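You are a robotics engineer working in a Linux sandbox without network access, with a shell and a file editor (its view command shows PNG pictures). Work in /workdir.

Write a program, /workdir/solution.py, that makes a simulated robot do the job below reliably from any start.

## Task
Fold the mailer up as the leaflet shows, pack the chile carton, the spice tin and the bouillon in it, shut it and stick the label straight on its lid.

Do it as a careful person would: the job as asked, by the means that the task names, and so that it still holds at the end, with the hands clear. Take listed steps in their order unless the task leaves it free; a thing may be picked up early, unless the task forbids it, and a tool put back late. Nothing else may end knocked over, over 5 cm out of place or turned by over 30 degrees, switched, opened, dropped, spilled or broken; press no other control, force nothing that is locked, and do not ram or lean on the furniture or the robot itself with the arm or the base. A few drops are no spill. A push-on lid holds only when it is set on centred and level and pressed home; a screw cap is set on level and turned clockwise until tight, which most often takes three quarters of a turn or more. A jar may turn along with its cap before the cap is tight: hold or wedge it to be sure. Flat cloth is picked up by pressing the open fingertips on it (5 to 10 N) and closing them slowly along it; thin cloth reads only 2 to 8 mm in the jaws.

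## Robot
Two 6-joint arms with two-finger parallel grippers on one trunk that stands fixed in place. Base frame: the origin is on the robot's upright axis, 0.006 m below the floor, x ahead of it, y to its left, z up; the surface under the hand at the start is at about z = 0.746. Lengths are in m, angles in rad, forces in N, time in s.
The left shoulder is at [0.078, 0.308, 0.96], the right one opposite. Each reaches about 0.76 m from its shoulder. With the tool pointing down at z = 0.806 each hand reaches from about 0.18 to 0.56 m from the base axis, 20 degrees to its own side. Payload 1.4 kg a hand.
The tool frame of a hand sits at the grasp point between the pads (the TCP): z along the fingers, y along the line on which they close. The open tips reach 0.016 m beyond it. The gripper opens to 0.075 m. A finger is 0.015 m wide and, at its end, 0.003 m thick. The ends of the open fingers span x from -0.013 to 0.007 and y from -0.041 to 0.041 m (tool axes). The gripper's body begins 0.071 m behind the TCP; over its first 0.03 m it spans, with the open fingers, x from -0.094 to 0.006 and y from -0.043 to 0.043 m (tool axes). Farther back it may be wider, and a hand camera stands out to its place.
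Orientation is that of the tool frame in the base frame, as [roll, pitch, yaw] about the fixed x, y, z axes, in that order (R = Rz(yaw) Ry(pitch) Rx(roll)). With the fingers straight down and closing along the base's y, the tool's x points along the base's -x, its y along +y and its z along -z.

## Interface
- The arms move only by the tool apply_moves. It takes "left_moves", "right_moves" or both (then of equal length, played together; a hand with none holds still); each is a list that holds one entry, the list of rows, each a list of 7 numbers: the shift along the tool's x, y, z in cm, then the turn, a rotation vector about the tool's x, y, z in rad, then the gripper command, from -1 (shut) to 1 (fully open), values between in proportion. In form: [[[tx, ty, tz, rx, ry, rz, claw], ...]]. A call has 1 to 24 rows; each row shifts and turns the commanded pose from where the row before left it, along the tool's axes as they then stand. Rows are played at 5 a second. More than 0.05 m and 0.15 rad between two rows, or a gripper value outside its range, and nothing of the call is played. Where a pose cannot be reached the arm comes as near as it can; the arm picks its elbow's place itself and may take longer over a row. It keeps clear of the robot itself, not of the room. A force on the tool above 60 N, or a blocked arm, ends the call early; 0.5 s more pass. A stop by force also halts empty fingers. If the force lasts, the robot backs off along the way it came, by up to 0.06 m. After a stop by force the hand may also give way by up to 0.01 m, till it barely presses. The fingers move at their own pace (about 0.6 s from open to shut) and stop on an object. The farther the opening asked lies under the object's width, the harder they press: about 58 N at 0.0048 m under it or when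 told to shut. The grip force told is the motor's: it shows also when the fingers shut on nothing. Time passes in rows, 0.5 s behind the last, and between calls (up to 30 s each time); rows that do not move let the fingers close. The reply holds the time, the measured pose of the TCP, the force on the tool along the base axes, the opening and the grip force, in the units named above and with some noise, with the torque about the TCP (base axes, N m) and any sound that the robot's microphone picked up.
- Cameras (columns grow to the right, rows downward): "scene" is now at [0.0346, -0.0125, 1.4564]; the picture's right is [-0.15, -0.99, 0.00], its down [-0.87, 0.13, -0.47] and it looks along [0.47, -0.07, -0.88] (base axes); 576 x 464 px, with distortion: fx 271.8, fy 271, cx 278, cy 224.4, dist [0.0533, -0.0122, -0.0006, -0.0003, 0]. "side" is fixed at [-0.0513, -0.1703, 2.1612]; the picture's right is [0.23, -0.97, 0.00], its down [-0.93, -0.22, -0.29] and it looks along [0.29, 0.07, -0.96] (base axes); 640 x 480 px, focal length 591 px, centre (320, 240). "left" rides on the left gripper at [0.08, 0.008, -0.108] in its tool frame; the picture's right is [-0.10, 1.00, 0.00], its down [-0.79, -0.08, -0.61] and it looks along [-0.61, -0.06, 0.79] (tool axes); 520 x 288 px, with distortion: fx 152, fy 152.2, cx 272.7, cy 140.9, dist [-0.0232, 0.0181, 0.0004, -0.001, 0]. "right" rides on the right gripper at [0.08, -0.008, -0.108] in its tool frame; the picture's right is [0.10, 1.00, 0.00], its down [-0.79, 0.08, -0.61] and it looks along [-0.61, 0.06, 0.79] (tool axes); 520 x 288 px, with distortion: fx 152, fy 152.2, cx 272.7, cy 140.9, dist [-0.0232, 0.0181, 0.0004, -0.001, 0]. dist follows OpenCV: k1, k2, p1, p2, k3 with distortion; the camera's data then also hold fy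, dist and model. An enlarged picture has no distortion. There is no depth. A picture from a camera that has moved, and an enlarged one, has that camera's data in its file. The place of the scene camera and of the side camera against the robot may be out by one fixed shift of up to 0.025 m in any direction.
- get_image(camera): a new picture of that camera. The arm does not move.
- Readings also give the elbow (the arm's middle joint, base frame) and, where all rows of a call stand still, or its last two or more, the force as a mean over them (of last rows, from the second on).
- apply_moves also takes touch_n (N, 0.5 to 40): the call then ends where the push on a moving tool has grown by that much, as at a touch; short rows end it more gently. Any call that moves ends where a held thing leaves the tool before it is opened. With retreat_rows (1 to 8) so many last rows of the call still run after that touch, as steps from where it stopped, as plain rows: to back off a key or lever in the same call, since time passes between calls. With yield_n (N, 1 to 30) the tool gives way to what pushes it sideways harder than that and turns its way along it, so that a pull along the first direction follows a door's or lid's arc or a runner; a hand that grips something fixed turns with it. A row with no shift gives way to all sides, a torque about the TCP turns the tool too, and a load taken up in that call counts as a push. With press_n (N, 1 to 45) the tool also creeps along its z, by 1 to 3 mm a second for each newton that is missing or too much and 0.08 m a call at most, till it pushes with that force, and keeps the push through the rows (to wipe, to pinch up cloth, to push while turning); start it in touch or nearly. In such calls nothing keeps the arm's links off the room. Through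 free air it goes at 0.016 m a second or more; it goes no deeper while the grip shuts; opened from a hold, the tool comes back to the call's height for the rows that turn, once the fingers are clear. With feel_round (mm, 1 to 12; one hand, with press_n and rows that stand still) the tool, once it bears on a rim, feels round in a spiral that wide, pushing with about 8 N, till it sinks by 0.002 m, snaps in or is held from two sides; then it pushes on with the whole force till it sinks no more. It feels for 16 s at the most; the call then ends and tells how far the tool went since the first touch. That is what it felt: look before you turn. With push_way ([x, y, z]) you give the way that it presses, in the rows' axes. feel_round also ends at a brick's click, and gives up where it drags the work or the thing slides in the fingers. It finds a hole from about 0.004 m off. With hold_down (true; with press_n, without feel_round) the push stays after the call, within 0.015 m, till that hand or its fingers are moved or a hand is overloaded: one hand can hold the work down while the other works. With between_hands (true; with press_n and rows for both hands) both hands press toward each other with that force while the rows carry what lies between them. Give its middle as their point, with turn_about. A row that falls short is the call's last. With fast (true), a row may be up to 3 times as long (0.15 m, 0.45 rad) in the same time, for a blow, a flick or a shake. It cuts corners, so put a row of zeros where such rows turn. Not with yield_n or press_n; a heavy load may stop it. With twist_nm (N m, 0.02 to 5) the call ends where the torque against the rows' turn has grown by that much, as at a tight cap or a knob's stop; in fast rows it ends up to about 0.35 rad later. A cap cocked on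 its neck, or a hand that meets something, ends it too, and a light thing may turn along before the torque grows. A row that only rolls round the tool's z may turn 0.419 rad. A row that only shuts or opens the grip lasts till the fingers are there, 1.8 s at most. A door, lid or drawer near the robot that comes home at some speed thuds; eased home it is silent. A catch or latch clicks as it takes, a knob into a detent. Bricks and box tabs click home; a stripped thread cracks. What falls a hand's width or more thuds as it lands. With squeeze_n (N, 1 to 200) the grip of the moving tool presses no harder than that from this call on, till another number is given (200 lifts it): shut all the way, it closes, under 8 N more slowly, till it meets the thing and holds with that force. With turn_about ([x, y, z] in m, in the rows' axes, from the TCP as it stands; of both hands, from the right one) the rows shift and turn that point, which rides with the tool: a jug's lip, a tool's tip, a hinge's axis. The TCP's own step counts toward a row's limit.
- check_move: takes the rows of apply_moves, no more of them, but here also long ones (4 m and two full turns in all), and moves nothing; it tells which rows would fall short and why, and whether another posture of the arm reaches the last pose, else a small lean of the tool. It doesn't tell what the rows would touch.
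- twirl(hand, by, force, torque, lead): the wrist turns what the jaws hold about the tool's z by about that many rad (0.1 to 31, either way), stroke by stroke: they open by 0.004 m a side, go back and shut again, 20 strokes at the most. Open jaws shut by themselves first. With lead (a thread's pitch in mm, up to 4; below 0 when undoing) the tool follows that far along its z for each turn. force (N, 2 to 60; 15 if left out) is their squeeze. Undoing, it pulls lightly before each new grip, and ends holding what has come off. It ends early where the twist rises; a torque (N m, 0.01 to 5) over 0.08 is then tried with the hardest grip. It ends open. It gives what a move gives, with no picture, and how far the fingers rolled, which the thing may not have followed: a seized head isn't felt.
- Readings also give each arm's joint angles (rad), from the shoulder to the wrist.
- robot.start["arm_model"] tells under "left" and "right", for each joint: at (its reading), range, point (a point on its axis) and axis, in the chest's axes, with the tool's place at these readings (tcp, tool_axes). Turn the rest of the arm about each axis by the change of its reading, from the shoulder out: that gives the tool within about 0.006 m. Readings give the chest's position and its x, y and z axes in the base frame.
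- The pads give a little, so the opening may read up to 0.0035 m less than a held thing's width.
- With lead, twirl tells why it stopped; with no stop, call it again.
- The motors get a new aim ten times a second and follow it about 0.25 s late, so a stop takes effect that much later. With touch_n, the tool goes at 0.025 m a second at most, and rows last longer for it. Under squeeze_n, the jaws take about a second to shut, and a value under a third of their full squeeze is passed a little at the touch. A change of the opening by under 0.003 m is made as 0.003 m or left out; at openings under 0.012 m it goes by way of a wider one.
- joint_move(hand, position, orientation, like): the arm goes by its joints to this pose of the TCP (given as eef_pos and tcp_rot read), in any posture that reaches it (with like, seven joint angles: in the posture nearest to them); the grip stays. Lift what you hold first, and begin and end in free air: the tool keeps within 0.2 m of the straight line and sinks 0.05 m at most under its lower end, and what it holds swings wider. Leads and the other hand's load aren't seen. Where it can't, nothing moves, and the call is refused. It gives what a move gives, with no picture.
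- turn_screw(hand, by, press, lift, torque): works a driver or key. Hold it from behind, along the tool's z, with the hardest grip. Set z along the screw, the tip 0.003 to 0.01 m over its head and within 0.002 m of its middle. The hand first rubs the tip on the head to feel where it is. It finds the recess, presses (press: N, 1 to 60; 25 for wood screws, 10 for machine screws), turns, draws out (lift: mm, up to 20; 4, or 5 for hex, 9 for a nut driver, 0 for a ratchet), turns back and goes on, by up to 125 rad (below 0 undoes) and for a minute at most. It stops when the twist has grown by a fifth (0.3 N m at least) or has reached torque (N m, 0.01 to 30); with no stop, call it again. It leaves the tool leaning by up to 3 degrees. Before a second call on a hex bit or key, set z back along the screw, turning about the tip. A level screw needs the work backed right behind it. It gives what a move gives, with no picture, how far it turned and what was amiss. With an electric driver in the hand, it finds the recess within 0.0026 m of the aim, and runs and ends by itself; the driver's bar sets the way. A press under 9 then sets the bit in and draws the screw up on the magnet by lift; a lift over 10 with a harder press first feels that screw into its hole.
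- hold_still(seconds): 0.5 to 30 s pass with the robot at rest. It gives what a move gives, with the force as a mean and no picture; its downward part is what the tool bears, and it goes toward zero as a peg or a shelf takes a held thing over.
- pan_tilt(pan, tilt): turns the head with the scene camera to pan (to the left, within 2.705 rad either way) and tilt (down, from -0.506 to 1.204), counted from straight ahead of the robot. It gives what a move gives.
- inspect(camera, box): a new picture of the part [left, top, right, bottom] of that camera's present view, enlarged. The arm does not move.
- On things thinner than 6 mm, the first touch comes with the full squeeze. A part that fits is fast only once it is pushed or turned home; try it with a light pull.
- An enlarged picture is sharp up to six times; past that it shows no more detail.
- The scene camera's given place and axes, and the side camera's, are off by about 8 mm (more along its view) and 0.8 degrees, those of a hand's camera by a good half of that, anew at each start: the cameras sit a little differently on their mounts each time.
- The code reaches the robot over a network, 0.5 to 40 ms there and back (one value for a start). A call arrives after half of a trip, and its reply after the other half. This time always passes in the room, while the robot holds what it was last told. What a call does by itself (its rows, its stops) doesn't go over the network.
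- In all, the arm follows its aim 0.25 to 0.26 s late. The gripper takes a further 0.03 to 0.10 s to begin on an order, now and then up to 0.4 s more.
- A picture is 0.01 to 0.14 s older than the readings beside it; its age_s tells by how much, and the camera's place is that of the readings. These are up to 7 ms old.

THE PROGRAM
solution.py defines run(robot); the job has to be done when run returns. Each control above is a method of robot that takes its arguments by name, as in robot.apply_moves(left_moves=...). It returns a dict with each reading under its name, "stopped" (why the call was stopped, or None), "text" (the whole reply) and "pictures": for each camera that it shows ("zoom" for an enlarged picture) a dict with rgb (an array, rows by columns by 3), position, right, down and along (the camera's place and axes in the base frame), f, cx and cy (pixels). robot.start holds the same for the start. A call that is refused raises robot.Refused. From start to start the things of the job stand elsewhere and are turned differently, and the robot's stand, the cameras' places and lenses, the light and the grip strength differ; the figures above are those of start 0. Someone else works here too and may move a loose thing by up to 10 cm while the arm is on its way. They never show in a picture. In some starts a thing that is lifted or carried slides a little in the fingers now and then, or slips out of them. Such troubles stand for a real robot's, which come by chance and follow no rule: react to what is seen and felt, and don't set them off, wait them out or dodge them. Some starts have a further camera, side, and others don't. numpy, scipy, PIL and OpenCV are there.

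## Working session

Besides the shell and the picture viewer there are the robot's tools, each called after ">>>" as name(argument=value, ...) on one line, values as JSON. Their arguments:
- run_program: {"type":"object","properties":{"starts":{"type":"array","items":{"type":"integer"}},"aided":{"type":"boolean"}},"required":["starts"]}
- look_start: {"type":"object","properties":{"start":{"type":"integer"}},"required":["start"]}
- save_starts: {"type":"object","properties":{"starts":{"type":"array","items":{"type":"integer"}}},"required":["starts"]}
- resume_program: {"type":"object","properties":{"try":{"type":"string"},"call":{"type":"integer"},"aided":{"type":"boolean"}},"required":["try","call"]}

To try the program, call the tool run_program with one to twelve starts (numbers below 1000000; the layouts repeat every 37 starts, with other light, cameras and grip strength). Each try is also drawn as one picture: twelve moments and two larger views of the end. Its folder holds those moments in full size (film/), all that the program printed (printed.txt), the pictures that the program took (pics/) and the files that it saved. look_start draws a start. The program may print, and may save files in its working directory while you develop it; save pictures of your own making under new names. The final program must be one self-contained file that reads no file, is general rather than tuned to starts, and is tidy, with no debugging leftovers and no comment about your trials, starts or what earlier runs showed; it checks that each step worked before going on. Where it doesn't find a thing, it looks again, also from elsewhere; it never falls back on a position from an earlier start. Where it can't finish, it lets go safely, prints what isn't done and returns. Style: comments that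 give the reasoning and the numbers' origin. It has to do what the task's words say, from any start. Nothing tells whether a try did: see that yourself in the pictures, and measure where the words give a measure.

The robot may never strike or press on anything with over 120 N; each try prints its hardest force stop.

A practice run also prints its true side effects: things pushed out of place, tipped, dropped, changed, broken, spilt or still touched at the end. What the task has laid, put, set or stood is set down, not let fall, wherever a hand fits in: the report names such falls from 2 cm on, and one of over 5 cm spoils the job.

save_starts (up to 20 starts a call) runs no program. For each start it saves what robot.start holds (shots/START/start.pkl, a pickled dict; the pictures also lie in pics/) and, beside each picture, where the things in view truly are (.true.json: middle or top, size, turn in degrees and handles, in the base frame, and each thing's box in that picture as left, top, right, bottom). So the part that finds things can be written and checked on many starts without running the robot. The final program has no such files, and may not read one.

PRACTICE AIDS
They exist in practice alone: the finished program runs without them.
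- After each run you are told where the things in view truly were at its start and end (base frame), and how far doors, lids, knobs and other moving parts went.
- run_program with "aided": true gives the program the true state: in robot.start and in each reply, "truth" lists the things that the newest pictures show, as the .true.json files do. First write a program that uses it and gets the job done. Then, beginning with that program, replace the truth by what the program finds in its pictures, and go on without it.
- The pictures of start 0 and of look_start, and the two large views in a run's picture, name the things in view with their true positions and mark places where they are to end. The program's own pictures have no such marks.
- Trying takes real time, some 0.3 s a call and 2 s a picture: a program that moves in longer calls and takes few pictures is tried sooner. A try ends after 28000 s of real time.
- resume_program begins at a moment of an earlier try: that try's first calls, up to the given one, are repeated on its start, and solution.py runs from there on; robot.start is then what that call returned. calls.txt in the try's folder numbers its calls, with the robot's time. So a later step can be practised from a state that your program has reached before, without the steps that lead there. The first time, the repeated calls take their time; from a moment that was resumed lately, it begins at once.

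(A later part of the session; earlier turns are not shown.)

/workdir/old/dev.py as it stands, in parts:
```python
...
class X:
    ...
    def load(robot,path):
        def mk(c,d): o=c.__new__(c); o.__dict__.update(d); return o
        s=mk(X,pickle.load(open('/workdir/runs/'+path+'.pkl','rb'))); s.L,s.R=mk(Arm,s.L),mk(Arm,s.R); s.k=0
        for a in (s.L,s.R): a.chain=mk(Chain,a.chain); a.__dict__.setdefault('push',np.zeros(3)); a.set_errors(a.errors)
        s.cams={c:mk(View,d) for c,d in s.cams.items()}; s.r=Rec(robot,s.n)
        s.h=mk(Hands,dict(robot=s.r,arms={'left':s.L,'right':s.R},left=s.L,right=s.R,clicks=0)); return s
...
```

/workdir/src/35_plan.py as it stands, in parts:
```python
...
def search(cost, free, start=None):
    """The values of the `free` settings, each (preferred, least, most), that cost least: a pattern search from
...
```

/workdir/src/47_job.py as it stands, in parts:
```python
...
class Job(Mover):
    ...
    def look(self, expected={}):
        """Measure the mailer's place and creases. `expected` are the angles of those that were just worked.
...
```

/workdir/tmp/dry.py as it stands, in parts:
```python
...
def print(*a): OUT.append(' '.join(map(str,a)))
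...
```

```bash
cd /workdir && cat tmp/b4.py; cat dev.py | head -150; cat exp/full.py; cat lq
```

```text
exec(open('/workdir/tmp/hdr.py').read())
import re
def ck(path):
    u=pickle.Unpickler(open('/workdir/runs/'+path+'.pkl','rb')); r=Rec(Fake(31)); u.persistent_load=lambda k:r if k=='robot' else globals()[k]
    D.job=u.load()[0]; return D.job
N='f1 f2 m1 m2 b1 b2 b3 b4 cam stalk mot1 mot2 pitch yaw fa1 fa2 fa3 elbow'.split()
for run,lk in (('080_start19',132),('080_start26',164)):
    j=ck(run+'/getting_ready'); f=max(f for f in glob.glob(f'runs/{run}/look*.pkl') if int(f[-7:-4])<=lk); j.mailer.pose=pickle.load(open(f,'rb'))[1]['pose']
    [j.room.things.pop(k) for k in PACKS]
    fold=front_wall_lift(j,j.left); st=j.steps_for(fold); 
    try: pressing((-20,-30,0),(10,-10,28),28)(j,j.right,st)
    except Trouble as e: print(e)
    st=j.steps_for(fold); print(fold.settings, j.right.push)
    R=arm_balls(j.right,j.right.chain.solve(j.right.command)[0]); R0=arm_balls(j.right,j.right.aim)
    for s in st[:3]:
      for r in (R,R0):
        L=arm_balls(j.left,j.left.roughly(s.pose)[0],.038); G=np.linalg.norm(L[:,None]-r,axis=-1)-BALL_RADII-BALL_RADII[:,None]; G[:10,:10]=1
        print(*[f'{N[k//18]}-{N[k%18]}:{G.flat[k]*1000:.0f}' for k in np.argsort(G.flat)[:4]],end=' | ')
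      print()
# ---------------------------------------------------------------- dev helpers
import pickle, os, time, sys, io, traceback
from PIL import Image
cv2.setNumThreads(1)
np.set_printoptions(precision=4, suppress=True, linewidth=170)
class D:
    job=None; T0=None; M0=None; k=0; out=None; truth={}; seen={}; dry=False; use_truth=False; quiet=False; keep=True; t0=time.process_time()
def say(*a,loud=False):
    t=' '.join(' '.join(str(x) for x in a).split())
    if D.dry or loud: print(t)
    if not D.dry:
        D.out=D.out or open('log.txt','w'); D.out.write(t+'\n'); D.out.flush()
def extra(r): return [l for l in r['text'].split('\n') if l and not l.startswith(('time:','left_','right_','chest ','head pan','stops so far')) and 'joints allow' not in l]
class Rec:
    def __init__(s, robot, n=0):
        s.r = robot; s.start = robot.start; s.Refused = robot.Refused; s.n = n; s.last = robot.start; s.note(s.start)
    def note(s,r):
        if 'time' in r: s.time=r['time']
        for t in r.get('truth',()): D.truth[t['name']]=t|{'n':s.n}
    def __getattr__(s, name):
        def f(**k):
            try: r = getattr(s.r, name)(**k)
            except s.Refused as e: say('!! refused',s.n,name,e); raise
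            if name=='check_move': return r
            s.n += 1; s.last = r; s.note(r); e=extra(r)
            if e and name not in ('get_image','inspect','pan_tilt'): say('!!',s.n,where(),*e)
            return r
        return f
def where():
    f=sys._getframe(1)
    while f and ('job' not in f.f_locals or f.f_code.co_name[0]=='<'): f=f.f_back
    return f.f_code.co_name if f else ''
SHORT={'front wall':'F','back wall':'B','lid':'lid','tuck flap':'tuck'}
for _s in SIDES:
    for _a,_b in (('front ear','fe'),('back ear','be'),('outer wall','o'),('wall top','t'),('inner wall','i'),('lid wing','w')): SHORT[_s+' '+_a]=_s[0].upper()+_b
def read_pose(r,s): return frame(Rotation.from_euler('xyz',r[s+'_tcp_rot']).as_matrix(), r[s+'_eef_pos'])
def ints(v,k=1): return ','.join(str(int(round(x*k))) for x in v)
def changed(k,v):
    if isinstance(v,str) and D.seen.get(k)==v or not isinstance(v,str) and abs(D.seen.get(k,0)-v)<(1 if abs(v)<4 else 2.5): return False
    D.seen[k]=v; return True
def tru():
    t=D.truth; out=[]
    for n in ('mailer',*PACKS,'label','label feeder'):
        if n in t:
            m=t[n]; M=f"{n.split()[-1][:3].upper()}{ints(m['centre'],1000)}/{m['yaw']:.0f}/{m['tilt']}"
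            if changed(n,M): out.append(M)
    return ' '.join(out+[f"{b}{t['mailer '+a]['now']:.{int(abs(t['mailer '+a]['now'])<4)}f}" for a,b in SHORT.items() if 'mailer '+a in t and changed(b,t['mailer '+a]['now'])])
def TM():
    t=D.truth; c=np.array(t['mailer']['centre']); a=[t['mailer']['yaw']*DEG]
    for n,o in (('right outer wall',0),('left outer wall',np.pi),('back wall',-np.pi/2),('front wall',np.pi/2)):
        if t.get('mailer '+n,{}).get('n')==t['mailer']['n']: d=t['mailer '+n]['pivot']-c; a.append(a[0]+wrap(np.arctan2(d[1],d[0])+o-a[0]))
    return frame(turn(EZ,np.mean(a)),c)
def true_pose(n):
    t=D.truth[n]; return D.M0@inverse(D.T0)@(TM() if n=='mailer' else frame(turn(EZ,t['yaw']*DEG),t['centre']))
def show(tag,arms):
    j=D.job; M=j.mailer.pose; f=lambda T:carry(inverse(M),T[:3,3])*1000; r=j.hands.robot
    say(r.n,tag,*[f"{a.side[0]}{ints(f(a.goal))} e{ints(f(a.pose)-f(a.goal))} f{ints(a.force@M[:3,:3])}"+(f" w{a.width*1000:.1f}/{r.last[a.side+'_grip_force']:.0f}" if a.width>.001 and r.last.get(a.side+'_grip_force',0)>1.5 else '') for a in arms],'|',tru())
def save_pic(rgb,name=None):
    im=np.ascontiguousarray(rgb); n=D.job.hands.robot.n; cv2.putText(im,str(n),(5,25),0,.8,(255,255,0),2); D.k+=1; Image.fromarray(im).save(name or f's{D.k:02d}.png')
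def snap(arm=None,at=(0,20,30),w=260):
    j=D.job; v=j.eyes.view(arm,None if arm and w==260 else carry(j.mailer.pose,np.array(at)*MM)+w*MM*BALL); save_pic(np.uint8(np.clip(v.rgb*220,0,255)))
def hook(owner,name):
    def deco(f):
        old=getattr(owner,name) if owner else globals()[name]; g=lambda *a,**k:f(old,*a,**k)
        setattr(owner,name,g) if owner else globals().__setitem__(name,g)
    return deco
@hook(Hands,'move')
def _(old,s,paths,**k):
    st=old(s,paths,**k)
    if not D.dry and (st or not k.get('by_joints')): show(where(),paths)
    elif not D.dry and (t:=tru()): say(s.robot.n,where(),'travel |',t)
    return st
@hook(Mover,'plan')
def _(old,s,m,beside=None):
    t=time.process_time(); c=old(s,m,beside)
    if m.free and c>8 and (D.dry or not D.quiet): say('plan',m.arm.side[0],getattr(m.make,'func',m.make).__qualname__.replace('.<locals>.make',''),' '.join(f'{k}={v:.2g}' if abs(v)<1 else f'{k}={v:.0f}' for k,v in m.settings.items()),'|',*[f'{SHORT.get(k,k)}:{v:.0f}' for k,v in s.strains(m.arm,m.steps(),m.touch,beside).items() if v>1],f'({time.process_time()-t:.0f}s)')
    return c
@hook(Mover,'easiest')
def _(old,s,ms):
    D.quiet=True; c,m=old(s,ms); D.quiet=False
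    if not D.dry and c>5: say('easiest',m.arm.side[0],getattr(m.make,'func',m.make).__qualname__.split('.')[0],ints(m.settings.values()),*[f'{SHORT.get(k,k)}:{v:.0f}' for k,v in s.strains(m.arm,m.steps(),m.touch).items() if v>1])
    return c,m
@hook(None,'choose_work_place')
def _(old,*a): T=old(*a); t=ints(place_of(T)*(100,100,1/DEG)); changed('place',t) and say('place',t); return T
_print=print
def print(*a,**k):
    if not D.dry and str(a[0]).strip() and sys._getframe(1).f_code.co_name!='say': say('>>',*a)
    _print(*a,**k)
@hook(Mover,'clear_way')
def _(old,s,arm,pose,o):
    w=old(s,arm,pose,o); S=s.way_strains(arm,[arm.aim,*w,arm.roughly(pose)[0]],o)
    if S.max()>max(S[0],S[-1])+5 or S.max()>30: say('travel strain',where(),arm.side[0],ints([S[0],S.max(),S[-1]]))
    return w
D.lags={}
@hook(Mover,'travel')
def _(old,s,arm,*a,**k):
    old(s,arm,*a,**k)
    if k.get('rest',0)>=2 and not D.dry: D.lags.setdefault(arm.side,[]).append((arm.chain.solve(arm.command)[0]-arm.q,arm.way,arm.q,arm.weight_torques(arm.q))); pickle.dump(D.lags,open('lags.pkl','wb'))
@hook(Job,'recheck')
def _(old,s,name,camera=None,*a,**k):
    ok=old(s,name,camera,*a,**k); e=''
    if ok and name in D.truth and D.M0 is not None: T=s.room.things[name].pose; G=inverse(true_pose(name))@T; e=f'err {ints(G[:3,3],1000)}/{wrap(place_of(G)[2]/DEG,180):.0f}'
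    if not D.dry: say(s.hands.robot.n,'recheck',name,camera and camera.side,ok,f'{D.match:.2f}',e)
    return ok
@hook(None,'likeness')
def _(old,*a): D.match=old(*a); return D.match
@hook(None,'seek_leaflet')
def _(old,*a): r=old(*a); say('leaflet',f'{r[0]:.2f}',ints(r[1].pose[:3,3],1000)); return r
@hook(None,'fit_errors')
def _(old,shots,*a):
    M=old(shots,*a); say('calibrated on',len(shots),'shots')
    if 'mailer' in D.truth: D.M0,D.T0=M,TM(); say('gauge',ints(place_of(inverse(D.T0)@M)*(1000,1000,1/DEG)),round((M-D.T0)[2,3]*1000))
    return M
@hook(None,'fit_mailer')
def _(old,views,mailer,creases,unsure):
    t=time.process_time(); match,seen=old(views,mailer,creases,unsure); n=D.job.hands.robot.n; e=[]; true=None
    if D.M0 is not None and D.job.room.slack==0 and D.truth['mailer']['n']>n-len(views):
        true=Mailer(true_pose('mailer'),{k:D.truth['mailer '+k]['now'] for k in SHORT if 'mailer '+k in D.truth}); g=place_of(inverse(true.pose)@seen.pose)*(1000,1000,1/DEG)
        if np.abs(g*(1,1,3)).max()>1.5: e.append(f'{g[0]:.1f},{g[1]:.1f}/{g[2]:.1f}')
        tot=lambda m,k:m.angles[k]+m.angles[k.replace('inner wall','wall top')]*('inner' in k)
        e+=[f'{SHORT[k]}{tot(true,k):.0f}{tot(seen,k)-tot(true,k):+.0f}' for k in creases if abs(tot(seen,k)-tot(true,k))>(2 if 'wall' in k else 4)]
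    if e or match<.93: say(n,'look',f'{match:.2f}',*e)
    if true is None: say(n,'seen',f'{match:.2f}',ints(place_of(seen.pose)*(1000,1000,1/DEG)),*[f'{SHORT[k]}{seen.angles[k]:.0f}' for k in creases if changed('s'+k,seen.angles[k])])
    if D.keep:
        d=[dict(view.__dict__,rgb=cv2.imencode('.png',np.uint8(np.round(view.rgb*(view.white+1))))[1],open=cv2.imencode('.png',np.uint8(view.open*255))[1]) for view in views]
        pickle.dump((d,mailer.__dict__,creases,unsure,true and true.__dict__),open(f'look{n:03d}.pkl','wb'))
    if D.use_truth and true:
        for k in SIDES: true.angles[k+' wall top']=true.angles[k+' inner wall']=(true.angles[k+' wall top']+true.angles[k+' inner wall'])/2
        return 1,true
    return match,seen
class _P(pickle.Pickler):
    def persistent_id(s,o):
        if isinstance(o,Rec): return 'robot'
        if isinstance(o,type) and globals().get(o.__name__) is o and o is not Rotation: return o.__name__
def checkpoint(name):
    j=D.job; r=j.hands.robot
    for v in j.eyes.whole.values(): v.rgb=v.open=None
    if not D.dry: _P(open(name+'.pkl','wb')).dump((j,r.n,D.M0,D.T0,D.truth))
    say(f'== {name} call {r.n} t{r.time:.0f} cpu{time.process_time()-D.t0:.0f}')
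def begin(robot,path=None):
    r=Rec(robot)
    if not path: D.job=Job(r); return D.job
    u=pickle.Unpickler(open('/workdir/runs/'+path+'.pkl','rb')); u.persistent_load=lambda k:r if k=='robot' else globals()[k]
    D.job,r.n,D.M0,D.T0,t=u.load(); D.truth=t|D.truth; D.job.__dict__.setdefault('seen_angles',dict(D.job.mailer.angles)); D.job.__dict__.setdefault('hiding',[grid_mm((-85,85),(-50,55),(0,22))]*('packing' in path or 'lid_flaps' in path)); return D.job
def phases(job,*fs):
    try:
        for f in fs: f(job); checkpoint(f.__name__)
    except Exception: say('FAIL',repr(sys.exc_info()[1]),*[f'{f.name}:{f.lineno}' for f in traceback.extract_tb(sys.exc_info()[2]) if f.name[0] not in '_<'][-5:])
    try: snap()
    except Exception: pass
@hook(None,'label_offset')
def _(old,j):
    r=old(j); say('label offset',None if r is None else ints(r*(1000,1000,1/DEG))); return r
def run(robot):
    phases(begin(robot), *STAGES.values())
@hook(None,'lid_flaps')
def _(old,j): old(j); checkpoint('lid_flaps')
#!/bin/bash
# as lg, without empty travels and the packs
W=400 ./lg "$@" | sed 's/ \(CAR\|TIN\|BOU\)[-0-9,\/]*//g' | grep -v "travel |\s*$" | cut -c1-${W:-150}
```

```bash
cd /workdir && W=170 ./lq 2 578 642 | head -60
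```

```text
580 look 0.96 0.3,1.8/-0.2 Rw91-4
== lid_flaps call 580 t1161 cpu186
583 look 0.96 0.2,1.7/0.0
584 tuck_in l-10,63,258 e5,1,3 f-1,-5,-2 |
588 tuck_in l-10,26,211 e-5,-5,-5 f0,3,1 | MAI413,86,735/-91/0 B91 lid7 tuck73
589 tuck_in l-10,-1,175 e-4,3,-3 f-1,-3,2 | lid13 tuck96
590 tuck_in l-9,-3,177 e-4,1,-4 f0,4,2 | MAI408,85,735/-91/0
591 tuck_in l-9,-13,158 e-6,-6,-4 f0,2,4 | MAI402,87,735/-90/0 lid22 tuck114
592 tuck_in l-8,-8,160 e-7,-6,-9 f-1,-4,3 | MAI403,86,735/-91/0 tuck118
593 tuck_in l-7,-6,164 e-8,-5,-11 f-1,-3,2 |
594 tuck_in l-6,-6,166 e-9,-5,-11 f-1,-2,2 | lid20
595 tuck_in l-6,-14,151 e-9,-3,-6 f0,2,3 | MAI406,86,735/-91/0 lid25 tuck122
596 tuck_in l-4,-16,148 e-10,0,-5 f0,1,3 |
597 tuck_in l-4,-18,147 e-10,1,-5 f0,2,4 |
598 backstop travel | MAI407,86,735/-91/0
599 backstop r-5,71,48 e0,4,4 f-2,5,-1 |
600 tuck_in r-5,71,48 e0,5,4 f-2,5,-1 l-4,-22,135 e-10,6,1 f0,1,4 | MAI408,85,735/-91/0 tuck130
601 tuck_in r-5,68,45 e-1,5,1 f-3,5,-1 l-3,-27,130 e-10,13,5 f-1,1,4 w46.2/2 |
602 tuck_in r-5,68,45 e-1,5,1 f-3,5,-1 l-2,-33,126 e-10,17,7 f-1,1,4 w46.2/2 | lid28
603 tuck_in r-5,68,45 e-1,5,1 f-3,5,-1 l-2,-38,123 e-9,22,10 f0,2,4 w45.9/12 | MAI404,83,735/-91/0
604 tuck_in r-5,68,45 e-2,5,2 f-3,5,-1 l-2,-44,109 e-7,23,14 f-1,0,7 w51.1/27 | MAI397,81,735/-91/0 tuck119
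605 tuck_in r-5,68,45 e-2,5,2 f-3,5,-1 l-2,-47,106 e-4,27,16 f-1,-1,9 w50.7/26 | MAI399,79,735/-90/0
606 tuck_in r-5,68,45 e-2,5,2 f-3,5,-1 l-3,-51,103 e-4,28,18 f1,3,4 w50.7/26 | MAI397,80,735/-90/0
607 tuck_in r-5,68,45 e-2,5,2 f-3,5,-1 l-4,-52,101 e-3,31,19 f-1,-2,9 w50.7/27 | MAI399,79,735/-91/0
608 tuck_in r-5,68,45 e-2,5,2 f-3,5,-1 l-5,-58,89 e0,34,26 f-1,-2,10 w50.3/26 | MAI400,78,735/-90/0 lid32
609 tuck_in r-5,68,45 e-2,5,2 f-3,5,-1 l-6,-60,84 e2,36,29 f0,-2,10 w50.3/27 | MAI401,77,735/-90/0
610 tuck_in r-5,68,45 e-2,5,2 f-3,5,-1 l-8,-63,80 e4,39,32 f0,-2,10 w50.3/27 | MAI402,77,735/-90/0
611 tuck_in r-5,68,45 e-2,5,2 f-3,5,-1 l-9,-66,77 e5,41,34 f0,-2,10 w50.3/26 | MAI402,77,735/-91/0 lid35
612 tuck_in r-5,68,45 e-2,5,2 f-3,5,-1 l-11,-72,66 e6,43,38 f1,0,9 w50.3/26 | MAI403,78,735/-91/0 lid40
613 tuck_in r-5,68,45 e-2,5,2 f-3,5,-1 l-12,-74,62 e7,45,40 f2,-1,9 w50.3/27 |
614 tuck_in r-5,68,45 e-2,5,2 f-3,5,-1 l-14,-76,60 e9,46,42 f2,-1,10 w50.3/26 |
615 tuck_in r-5,68,45 e-2,5,2 f-3,5,-1 l-15,-77,58 e10,47,43 f2,0,9 w50.3/26 | MAI402,79,735/-91/0
616 tuck_in r-5,68,45 e-2,5,2 f-3,5,-1 l-16,-82,47 e11,49,49 f0,0,10 w50.3/26 | MAI403,79,735/-91/0 lid46
617 tuck_in r-5,68,45 e-2,5,2 f-3,5,-1 l-18,-84,42 e12,50,51 f0,-2,11 w50.3/26 |
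618 tuck_in r-5,68,45 e-2,5,2 f-3,5,-1 l-19,-85,39 e14,51,53 f1,-2,11 w50.3/26 |
619 tuck_in r-5,68,45 e-2,5,2 f-3,5,0 l-20,-86,37 e15,51,55 f2,-2,11 w50.3/26 |
620 tuck_in r-5,68,45 e-2,5,2 f-3,5,-1 l-22,-91,26 e16,58,63 f1,-1,11 w50.0/26 | MAI405,79,735/-90/0 lid49
621 tuck_in r-5,68,45 e-2,5,2 f-3,5,-1 l-23,-96,20 e17,61,66 f1,1,10 w50.3/26 | MAI406,79,735/-89/0
622 tuck_in r-5,68,45 e-2,5,2 f-3,5,-1 l-24,-100,16 e17,64,69 f2,1,11 w50.3/26 | MAI406,80,735/-89/0
623 tuck_in r-5,68,45 e-2,5,2 f-3,5,-1 l-25,-103,13 e18,67,70 f1,1,11 w50.3/27 | MAI406,81,735/-89/0 lid52
626 tuck_in l-10,-64,113 e0,31,16 f1,1,4 w49.6/26 | MAI364,86,735/-92/0 lid10
627 insist l-10,-64,143 e-4,4,-5 f-1,-1,-3 w49.6/25 | MAI321,95,737/-92/1 lid2.1
628 insist travel | MAI245,312,808/-1/38 lid-9
629 insist r-5,68,75 e0,9,5 f0,-1,-1 |
630 insist travel | MAI245,313,808/-1/38
633 look 0.00 192.7,-218.8/-91.9 lid-10+98 tuck120-30
637 look 0.62 13.0,-10.3/-165.3 lid-10+49 tuck120-98
641 look 0.56 11.5,-11.4/-26.7 lid-10+8 tuck120-64 Rw91+14
FAIL Trouble('the mailer does not look as it should') phases:2739 shutting:2454 insist:1400 look:1380
```

```bash
cd /workdir && cat > tmp/b5.py <<'E'
import re,glob,sys
for d in sorted(glob.glob('runs/'+sys.argv[1]+'_*')):
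    st={}; n=0; out=[]
    for l in open(d+'/log.txt'):
        if '|' in l:
            for k,v in re.findall(r' (Lw|Rw|lid|tuck|B|F)(-?[\d.]+)',l.split('|')[-1]): st[k]=round(float(v))
            m=re.search(r'MAI(\d+),(-?\d+),\d+/(-?\d+)',l)
            if m: st['M']=int(m[1]); st['yaw']=m[3]
        if re.match(r'\d+ tuck_in [lr]-?\d',l):
            if n==0: M0=st['M']; out.append(f"{l.split()[0]}{l.split()[2].split(',')[0]} Lw{st['Lw']} Rw{st['Rw']} B{st['B']}")
            n+=1
            s=f"{st.get('lid')}/{st['tuck']}{st['M']-M0:+d}"
            if n<16 and s!=out[-1]: out.append(s)
    print(d[-7:],*out)
E
python3 tmp/b5.py 080; grep -n "wing" src/25_blank.py; grep -n "PANELS" -A22 src/25_blank.py | head -60
```

```text
_start1 504l-10 Lw92 Rw90 B88 -2/65+0 9/82+0 21/95+0 21/91+0 29/91+0 29/99+0 36/99+0 36/105+0 42/112-1 49/120+0
start10 600l-10 Lw88 Rw92 B89 -2/64+0 8/79+0 18/98+0 28/98+0 37/98+0 37/103+0 44/110+0 52/122+0 49/122+0 55/122+0
start12 890l-10 Lw86 Rw77 B88 -1/63+0 7/82-3 16/99-4 16/99-7 16/99-9 22/108-16 22/111-11 22/121-11 24/121-11 24/130-16 26/130-18 26/130-19
start14 600r10 Lw88 Rw90 B89 -1/64+0 9/84+0 17/96+0 30/96-1 30/98-1 36/108+2 42/110+1 42/110+4
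start15 567r10 Lw87 Rw85 B88 -1/64+0 8/78+0 16/92+0 16/92-2 27/96-3 30/102+0 30/102-2 30/102-3 36/102+1 44/106+2 44/108+5 53/108+5 53/108+6
start17 629r10 Lw88 Rw90 B88 -1/55+0 8/72+0 16/88+0 18/88+0 32/92-7 32/96-7 32/99-7 29/99-7 34/112-7 39/116-2 39/116-1 42/116+1
start19
_start2 584l-10 Lw92 Rw91 B88 -1/56+0 7/73-9 13/96-9 13/96-14 22/114-20 22/118-19 20/118-19 25/122-16 25/130-14 28/130-14 28/130-18
start21 593r26 Lw87 Rw91 B89 -1/64+0 8/76+0 18/96+0 30/96-3 30/99-3 30/101-3 36/110-4 42/116+0 48/122+1
start26 578l-10 Lw88 Rw96 B89 -1/64+0 8/74+0 17/94+0 17/94-1 27/98-6 27/105-7 35/105+2 35/105+3 43/105+4 43/108+3
start33
start34 627r10 Lw86 Rw86 B89 -2/63+0 8/79+0 18/70+10 25/63+10 40/63+27 40/63+26 44/72+19 44/72+20 39/72+20 45/78+22 50/83+21
62:    guess, shapes = view.pose, [(carry(blank.pose, panel[3] + CARD / 2 * EZ), 1) for panel in PANELS.values()]
63-    pixel = np.repeat([view.pixel_size(blank.pose), 1 / view.focal[0]], 3)
64-    change = fit_pictures({view: view.coloured("mailer")}, lambda view, change, level: view.paint(shapes, level, guess @ small_pose(change)),
65-                          pixel, np.repeat([0.03, 0.06], 3), (24, 24, 12, 12, 6, 3))
66-    pull = np.array([8] * 3 + [3] * 3)       # a weak pull toward the guess, for views of a single edge
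67-    for reach in (8, 4, 3):
68-        found, pixels, across = card_edges(view, points, normals, reach)
69-        if found.sum() < 60:
70-            return None
71-
72-        def misses(v):
73-            gaps = view.project(points[found], guess @ small_pose(v)) - pixels[found]
74-            return np.concatenate([np.sum(gaps * across[found], axis=1), pull * v])
75-
76-        fit = least_squares(misses, change, loss="cauchy", f_scale=reach / 6, x_scale=0.01, max_nfev=25)
77-        change = fit.x
78-        view.pose = guess @ small_pose(change)
79-    if np.percentile(np.abs(fit.fun), 80) > 0.9:
80-        return None
81-    return np.linalg.inv(fit.jac.T @ fit.jac) * 0.6 ** 2      # neighbouring points err alike: count 0.6 px each
82-
83-
84-def finger_apex(views, near):
```

```bash
cd /workdir && ls runs/080_start2/pics | wc -l; ls runs/080_start2/pics | tail -8; sed -n '584,592p' runs/080_start2/calls.txt | cut -c1-120; sed -n 1,45p src/30_mailer.py
```

```text
532
693_zoom.json
693_zoom.png
694_zoom.json
694_zoom.png
695_zoom.json
695_zoom.png
696_zoom.json
696_zoom.png
584 1169.7 s apply_moves
585 1170.7 s apply_moves
586 1171.6 s apply_moves
587 1172.6 s apply_moves
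588 1174.5 s apply_moves
589 1176.1 s apply_moves
590 1177.7 s apply_moves
591 1179.8 s apply_moves
592 1181.4 s apply_moves
# ------------------------------------------------------- the mailer's panels

def oblong(x0, x1, y0, y1):
    return [(x0, y0), (x1, y0), (x1, y1), (x0, y1)]


def list_panels():
    """For each panel: its parent, a point on their crease, the way it lies from there, and its corners (flat, mm)."""
    panels = {
        "floor": (None, (0, 0), EX, oblong(-103.3, 103.3, -66.5, 66.5)),
        "front wall": ("floor", (0, -66.5), -EY, oblong(-100, 100, -129.4, -66.5)),
        "back wall": ("floor", (0, 66.5), EY, oblong(-100, 100, 66.5, 129.5)),
        "lid": ("back wall", (0, 129.5), EY, oblong(-92, 92, 129.5, 259)),
        "tuck flap": ("lid", (0, 259), EY, [(-87, 259), (87, 259), (87, 299), (80.7, 310.7), (69, 316.9),
                                            (-69, 316.9), (-80.7, 310.7), (-87, 299)])}
    ear = np.array([(100, 70.5), (162.5, 70.5), (162.5, 111.8), (138, 124.8), (100, 127.4)])
    wing = [(92, 133.7), (104, 136), (115.7, 143.2), (131, 161.3), (146, 187), (146, 234.4), (92, 253)]
    for side, sign in (("left ", -1), ("right ", 1)):
        for name, parent, crease, corners in (
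                ("front ear", "front wall", 100, ear * (1, -1)), ("back ear", "back wall", 100, ear),
                ("outer wall", "floor", 103.3, oblong(103.3, 166.3, -68, 68)),
                ("wall top", side + "outer wall", 166.3, oblong(166.3, 173.2, -63.7, 63.7)),
                ("inner wall", side + "wall top", 173.2, [(173.2, -63.4), (234.7, -60.5), (234.7, 60.5), (173.2, 63.4)]),
                ("lid wing", "lid", 92, wing)):
            panels[side + name] = (parent, (sign * crease, 0), sign * EX, np.multiply(corners, (sign, 1)))
    return {name: (parent, np.append(crease, 0) * MM, np.cross(way, EZ), np.pad(corners, ((0, 0), (0, 1))) * MM)
            for name, (parent, crease, way, corners) in panels.items()}


PANELS = list_panels()
LEVERS = {"back wall": 0.25, "lid": 0.19}     # how far the card reaches from a crease, where that is much over 0.07 m


def panel_skin(name):
    """A panel's two faces, and its narrow sides: each with its outward normal and whether it is a crease."""
    corners = PANELS[name][3]
    creases = [panel[1:3] for other, panel in PANELS.items() if name in (other, panel[0]) and other != "floor"]
    sides = []
    for a, b in zip(corners, np.roll(corners, -1, axis=0)):
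        normal = np.cross(b - a, EZ)
        creased = any(np.abs(np.cross([a, b] - point, axis)).max() < MM for point, axis in creases)
        sides.append((np.array([end + up * CARD * EZ for end in (a, b) for up in (-0.5, 0.5)]),
                      normal * np.sign(normal @ (a - corners.mean(0))), creased))
    return (corners - CARD / 2 * EZ, corners + CARD / 2 * EZ), sides
```

```bash
cd /workdir && cat > tmp/b6.py <<'E'
import re,glob,sys,pickle
for d in sorted(glob.glob('runs/'+sys.argv[1]+'_*')):
    n=[int(l.split()[0]) for l in open(d+'/log.txt') if re.match(r'\d+ tuck_in [lr]-?\d',l)]
    if not n: continue
    f=max(f for f in glob.glob(d+'/look*.pkl') if int(re.findall(r'look(\d+)',f)[0])<=n[0] and len(f)==len(d)+12)
    t=pickle.load(open(f,'rb'))[4]['angles']
    print(d[-7:],*[f"{s[0]}: "+' '.join(f"{t[s+' '+k]:.1f}" for k in ('outer wall','wall top','inner wall','lid wing','back ear')) for s in ('left','right')],f"B{t['back wall']:.1f} F{t['front wall']:.1f}")
E
python3 tmp/b6.py 080; W=150 ./lq 2 520 580 | cut -c1-120| head -50
```

```text
_start1 l: 89.6 80.3 98.9 91.9 89.6 r: 89.6 79.7 99.5 89.5 89.6 B88.8 F88.7
start10 l: 89.6 79.2 100.0 88.3 89.6 r: 89.6 80.1 99.2 92.1 89.6 B88.6 F88.5
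start12 l: 89.6 80.0 99.3 85.8 89.6 r: 89.6 80.0 99.3 77.3 89.6 B89.4 F89.2
start14 l: 89.6 80.0 99.3 87.5 89.6 r: 89.6 79.9 99.3 90.2 89.6 B89.0 F88.8
start15 l: 89.6 80.2 99.1 86.9 89.6 r: 89.6 80.5 98.7 85.2 89.6 B89.2 F89.1
start17 l: 89.6 79.6 99.6 88.3 89.6 r: 89.6 80.0 99.2 90.2 89.6 B89.1 F89.0
_start2 l: 89.6 79.9 99.3 91.6 89.6 r: 89.6 80.6 98.6 91.2 89.6 B89.2 F89.1
start21 l: 89.6 80.8 98.4 87.1 89.6 r: 89.6 79.6 99.6 91.1 89.6 B89.0 F88.8
start26 l: 89.6 79.7 99.5 88.0 89.6 r: 89.6 80.8 98.4 95.6 89.6 B89.2 F89.2
start34 l: 89.6 79.6 99.7 86.4 89.6 r: 89.6 79.6 99.6 85.4 89.6 B89.1 F89.0
522 play r49,69,224 e0,4,8 f1,-3,1 |
523 play r49,69,224 e0,4,9 f1,-2,1 w2.2/29 | lid-2.4 tuck5
526 play r103,34,211 e-1,7,8 f-1,2,-2 | MAI417,83,735/-93/0 tuck56
532 play r126,69,145 e-1,5,9 f0,1,1 |
533 play r126,69,145 e-1,2,5 f1,-1,2 w2.2/29 | MAI417,84,735/-93/0
536 play r158,15,166 e-3,5,14 f-1,1,-1 | MAI417,85,735/-92/0 lid-1.3 Rw36
544 play r147,24,160 e0,5,10 f-1,2,-1 | Rw91
545 attempt travel | MAI416,85,735/-92/0
546 insist l-17,-66,122 e6,10,6 f-1,0,0 |
551 look 0.96 -0.4,1.9/0.1
552 recheck label feeder None True 0.99 err 1,1,0/-0
place 41,6,-88
555 by_front_wall r0,-66,36 e-1,0,5 f0,0,0 |
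556 by_front_wall r0,-66,36 e-5,3,7 f0,-1,0 w2.6/34 | MAI421,85,735/-93/0
557 by_front_wall r-5,-65,43 e3,0,-3 f-1,2,11 w2.6/33 |
559 look 0.96 0.3,2.0/0.1
561 play l-126,65,146 e2,5,2 f-1,3,-1 |
562 play l-126,65,146 e3,2,1 f-1,2,0 w2.2/29 | MAI422,85,735/-93/0
565 play l-154,18,176 e2,4,7 f1,0,-1 | Lw37
573 play l-149,22,156 e4,0,2 f2,-3,0 | MAI422,84,735/-93/0 lid-2.4 Lw92
575 insist r-5,-70,128 e-7,8,10 f0,0,0 | lid-1.4
580 look 0.96 0.3,1.8/-0.2 Rw91-4
== lid_flaps call 580 t1161 cpu186
```

```bash
cd /workdir; W=200 ./lq 12 780 892 | grep "Rw\|>>\|!!" | cut -c1-130| head -30; W=200 ./lq 12 927 1099 | grep -v "recheck\|^[0-9]* tuck_in" | cut -c1-130 | head -50
```

```text
812 play r154,15,175 e0,1,4 f-1,2,0 | MAI408,10,734/-89/1 Rw37
820 play r151,24,154 e0,-2,0 f0,0,-2 | MAI414,14,734/-86/1 lid-6 Rw74
840 play r152,23,151 e1,-1,0 f0,0,-1 | MAI418,17,736/-83/2 Rw77
!! 927 tuck_in stopped in row 4 (left hand): the held thing left the tool; the commanded pose is now the measured one
>> While trying to tuck in the flap: stopped in row 4 (left hand): the held thing left the tool; the commanded pose is now the mea
934 insist l-10,58,282 e2,2,1 f-2,-4,-2 |
938 look 0.87 -1.0,-4.5/-5.0 lid44-9 tuck78+40 Lw88-25 Rw88-5
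941 look 0.91 tuck78+39 Lw88-29 Rw88-6
plan r backstop x=16 out=40 back=17 spin=67 | arm:25 B:2 lid:21 (6s)
!! 947 backstop right hand out of reach, approached as far as the arm can: row 16 (row 16: the arm would meet the other arm; short
949 backstop l-3,-15,93 e-5,4,3 f-1,-1,2 | MAI500,51,733/-69/0 lid70 Ri93
949 backstop r37,93,92 e-1,2,0 f1,2,0 |
!! 950 tuck_in right hand out of reach, approached as far as the arm can: row 4 (row 4: the arm would meet the other arm; short by
!! refused 950 joint_move it found no way there; nothing moved
!! 952 tuck_in right hand out of reach, approached as far as the arm can: row 1 (row 1: the arm would meet the other arm; short by
!! 955 tuck_in right hand out of reach, approached as far as the arm can: row 5 (row 5: the arm would meet the other arm; short by
travel strain tuck_in r 33,33,0
!! 958 tuck_in right hand out of reach, approached as far as the arm can: row 1 (row 1: the arm would meet the other arm; short by
!! 961 tuck_in right hand out of reach, approached as far as the arm can: row 5 (row 5: the arm would meet the other arm; short by
!! refused 961 joint_move it found no way there; nothing moved
travel strain tuck_in r 44,44,0
!! 963 tuck_in right hand out of reach, approached as far as the arm can: row 1 (row 1: the arm would meet the other arm; short by
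!! refused 963 joint_move it found no way there; nothing moved
>> While trying to tuck in the flap: the arms cannot get clear.
!! 965 insist right hand out of reach, approached as far as the arm can: row 5 (row 5: the arm would meet the other arm; short by 
!! refused 965 joint_move it found no way there; nothing moved
966 insist l-3,-15,93 e-2,6,3 f-1,-1,2 |
966 insist r43,93,116 e-1,0,-1 f1,-3,-1 |
travel strain insist r 50,50,0
!! 967 insist right hand out of reach, approached as far as the arm can: row 1 (row 1: the arm would meet the other arm; short by 
!! refused 967 joint_move it found no way there; nothing moved
968 insist l-3,-15,93 e-2,6,3 f-1,-1,3 |
968 insist r40,93,114 e1,0,1 f1,-3,-1 |
969 insist l-3,-15,123 e-4,2,0 f-1,0,-1 | MAI487,46,733/-68/0 lid52
travel strain insist l 131,131,0
970 insist travel | MAI486,45,733/-68/0 lid43
971 insist r40,93,144 e0,-4,-5 f0,-2,0 |
984 backstop travel | MAI500,52,733/-65/0
985 backstop l13,71,48 e-3,4,-1 f2,6,-1 | MAI489,48,733/-63/0 lid62
1014 insist r10,-64,142 e-1,-1,0 f0,0,-2 |
1016 insist l14,57,79 e0,7,1 f-1,0,-2 |
1020 look 0.94 tuck88-6 Rw89-22
== shutting call 1020 t1892 cpu255
label offset None
1028 bring_label r282,-111,99 e1,-3,1 f0,-3,3 | LAB510,-272,807/-93/0
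1029 bring_label r281,-113,105 e0,-3,2 f0,1,0 | LAB510,-272,806/-93/0
1030 bring_label r278,-118,96 e-4,-6,-3 f0,0,2 |
1031 bring_label r278,-118,206 e1,2,2 f0,0,-2 |
>> While trying to lay the label on the lid: the label has stayed on the feeder.
1034 insist r13,20,201 e-5,2,-7 f1,0,-1 |
1038 look 0.93
label offset None
1046 bring_label r281,-112,99 e2,-3,2 f0,-6,4 |
```

```bash
cd /workdir && W=200 ./lq 12 795 890 | grep -v "recheck\|^place" | cut -c1-110| head -44
```

```text
799 look 0.93
802 by_front_wall l-53,-67,36 e-1,-7,-4 f0,0,2 |
803 by_front_wall l-53,-67,36 e3,0,-2 f0,0,1 w2.5/34 |
804 by_front_wall l-50,-69,34 e-1,0,-2 f-1,1,12 w2.5/34 | MAI408,10,735/-89/2
808 play r126,66,145 e1,0,2 f1,0,1 |
809 play r126,66,145 e2,0,1 f1,0,1 w2.4/28 |
812 play r154,15,175 e0,1,4 f-1,2,0 | MAI408,10,734/-89/1 Rw37
816 attempt travel | MAI409,10,734/-89/1
820 play r151,24,154 e0,-2,0 f0,0,-2 | MAI414,14,734/-86/1 lid-6 Rw74
821 attempt travel | lid-0.5
822 insist l-51,-69,119 e3,7,3 f1,0,-2 | MAI413,14,733/-86/0
831 by_front_wall l-54,-66,36 e-2,-7,-4 f0,-1,1 |
832 by_front_wall l-54,-66,36 e2,-1,-2 f0,0,1 w2.5/34 |
833 by_front_wall l-53,-70,34 e-2,0,-2 f-1,1,11 w2.5/34 | MAI413,13,736/-86/3
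836 attempt travel | MAI413,13,735/-86/2
840 play r152,23,151 e1,-1,0 f0,0,-1 | MAI418,17,736/-83/2 Rw77
841 attempt travel | MAI418,17,736/-84/2
842 insist l-54,-69,119 e3,7,3 f-1,0,-1 | MAI416,17,733/-84/0
851 by_front_wall l-53,-66,36 e-2,-7,-4 f1,0,1 |
852 by_front_wall l-53,-66,36 e3,0,-2 f0,0,2 w2.5/34 | MAI417,16,733/-84/0
853 by_front_wall l-50,-69,34 e-1,1,-2 f-1,1,12 w2.5/34 | MAI417,15,736/-84/2
860 play r152,23,151 e0,-2,2 f-1,-3,0 | MAI422,19,736/-81/2 lid-2.3
861 attempt travel | lid-1.2
862 insist l-52,-69,119 e4,7,4 f-1,0,-1 | MAI421,19,733/-81/0
870 by_front_wall l-51,-66,36 e-2,-6,-5 f0,0,1 |
871 by_front_wall l-51,-66,36 e2,-1,-2 f0,0,1 w2.5/33 | MAI422,19,733/-81/0
872 by_front_wall l-49,-69,33 e-2,0,-2 f-1,1,11 w2.5/33 | MAI421,17,736/-81/2
875 attempt travel | MAI421,17,735/-81/2
879 play r152,23,151 e1,-1,1 f-2,-3,0 | MAI427,23,736/-78/2 lid-2.2
880 attempt travel | MAI426,22,736/-78/2
881 insist l-51,-69,118 e4,6,4 f0,0,-2 | MAI425,22,733/-78/0 lid-0.8
== lid_flaps call 886 t1649 cpu230
890 tuck_in l-10,58,252 e0,-3,1 f-2,-4,-2 |
```

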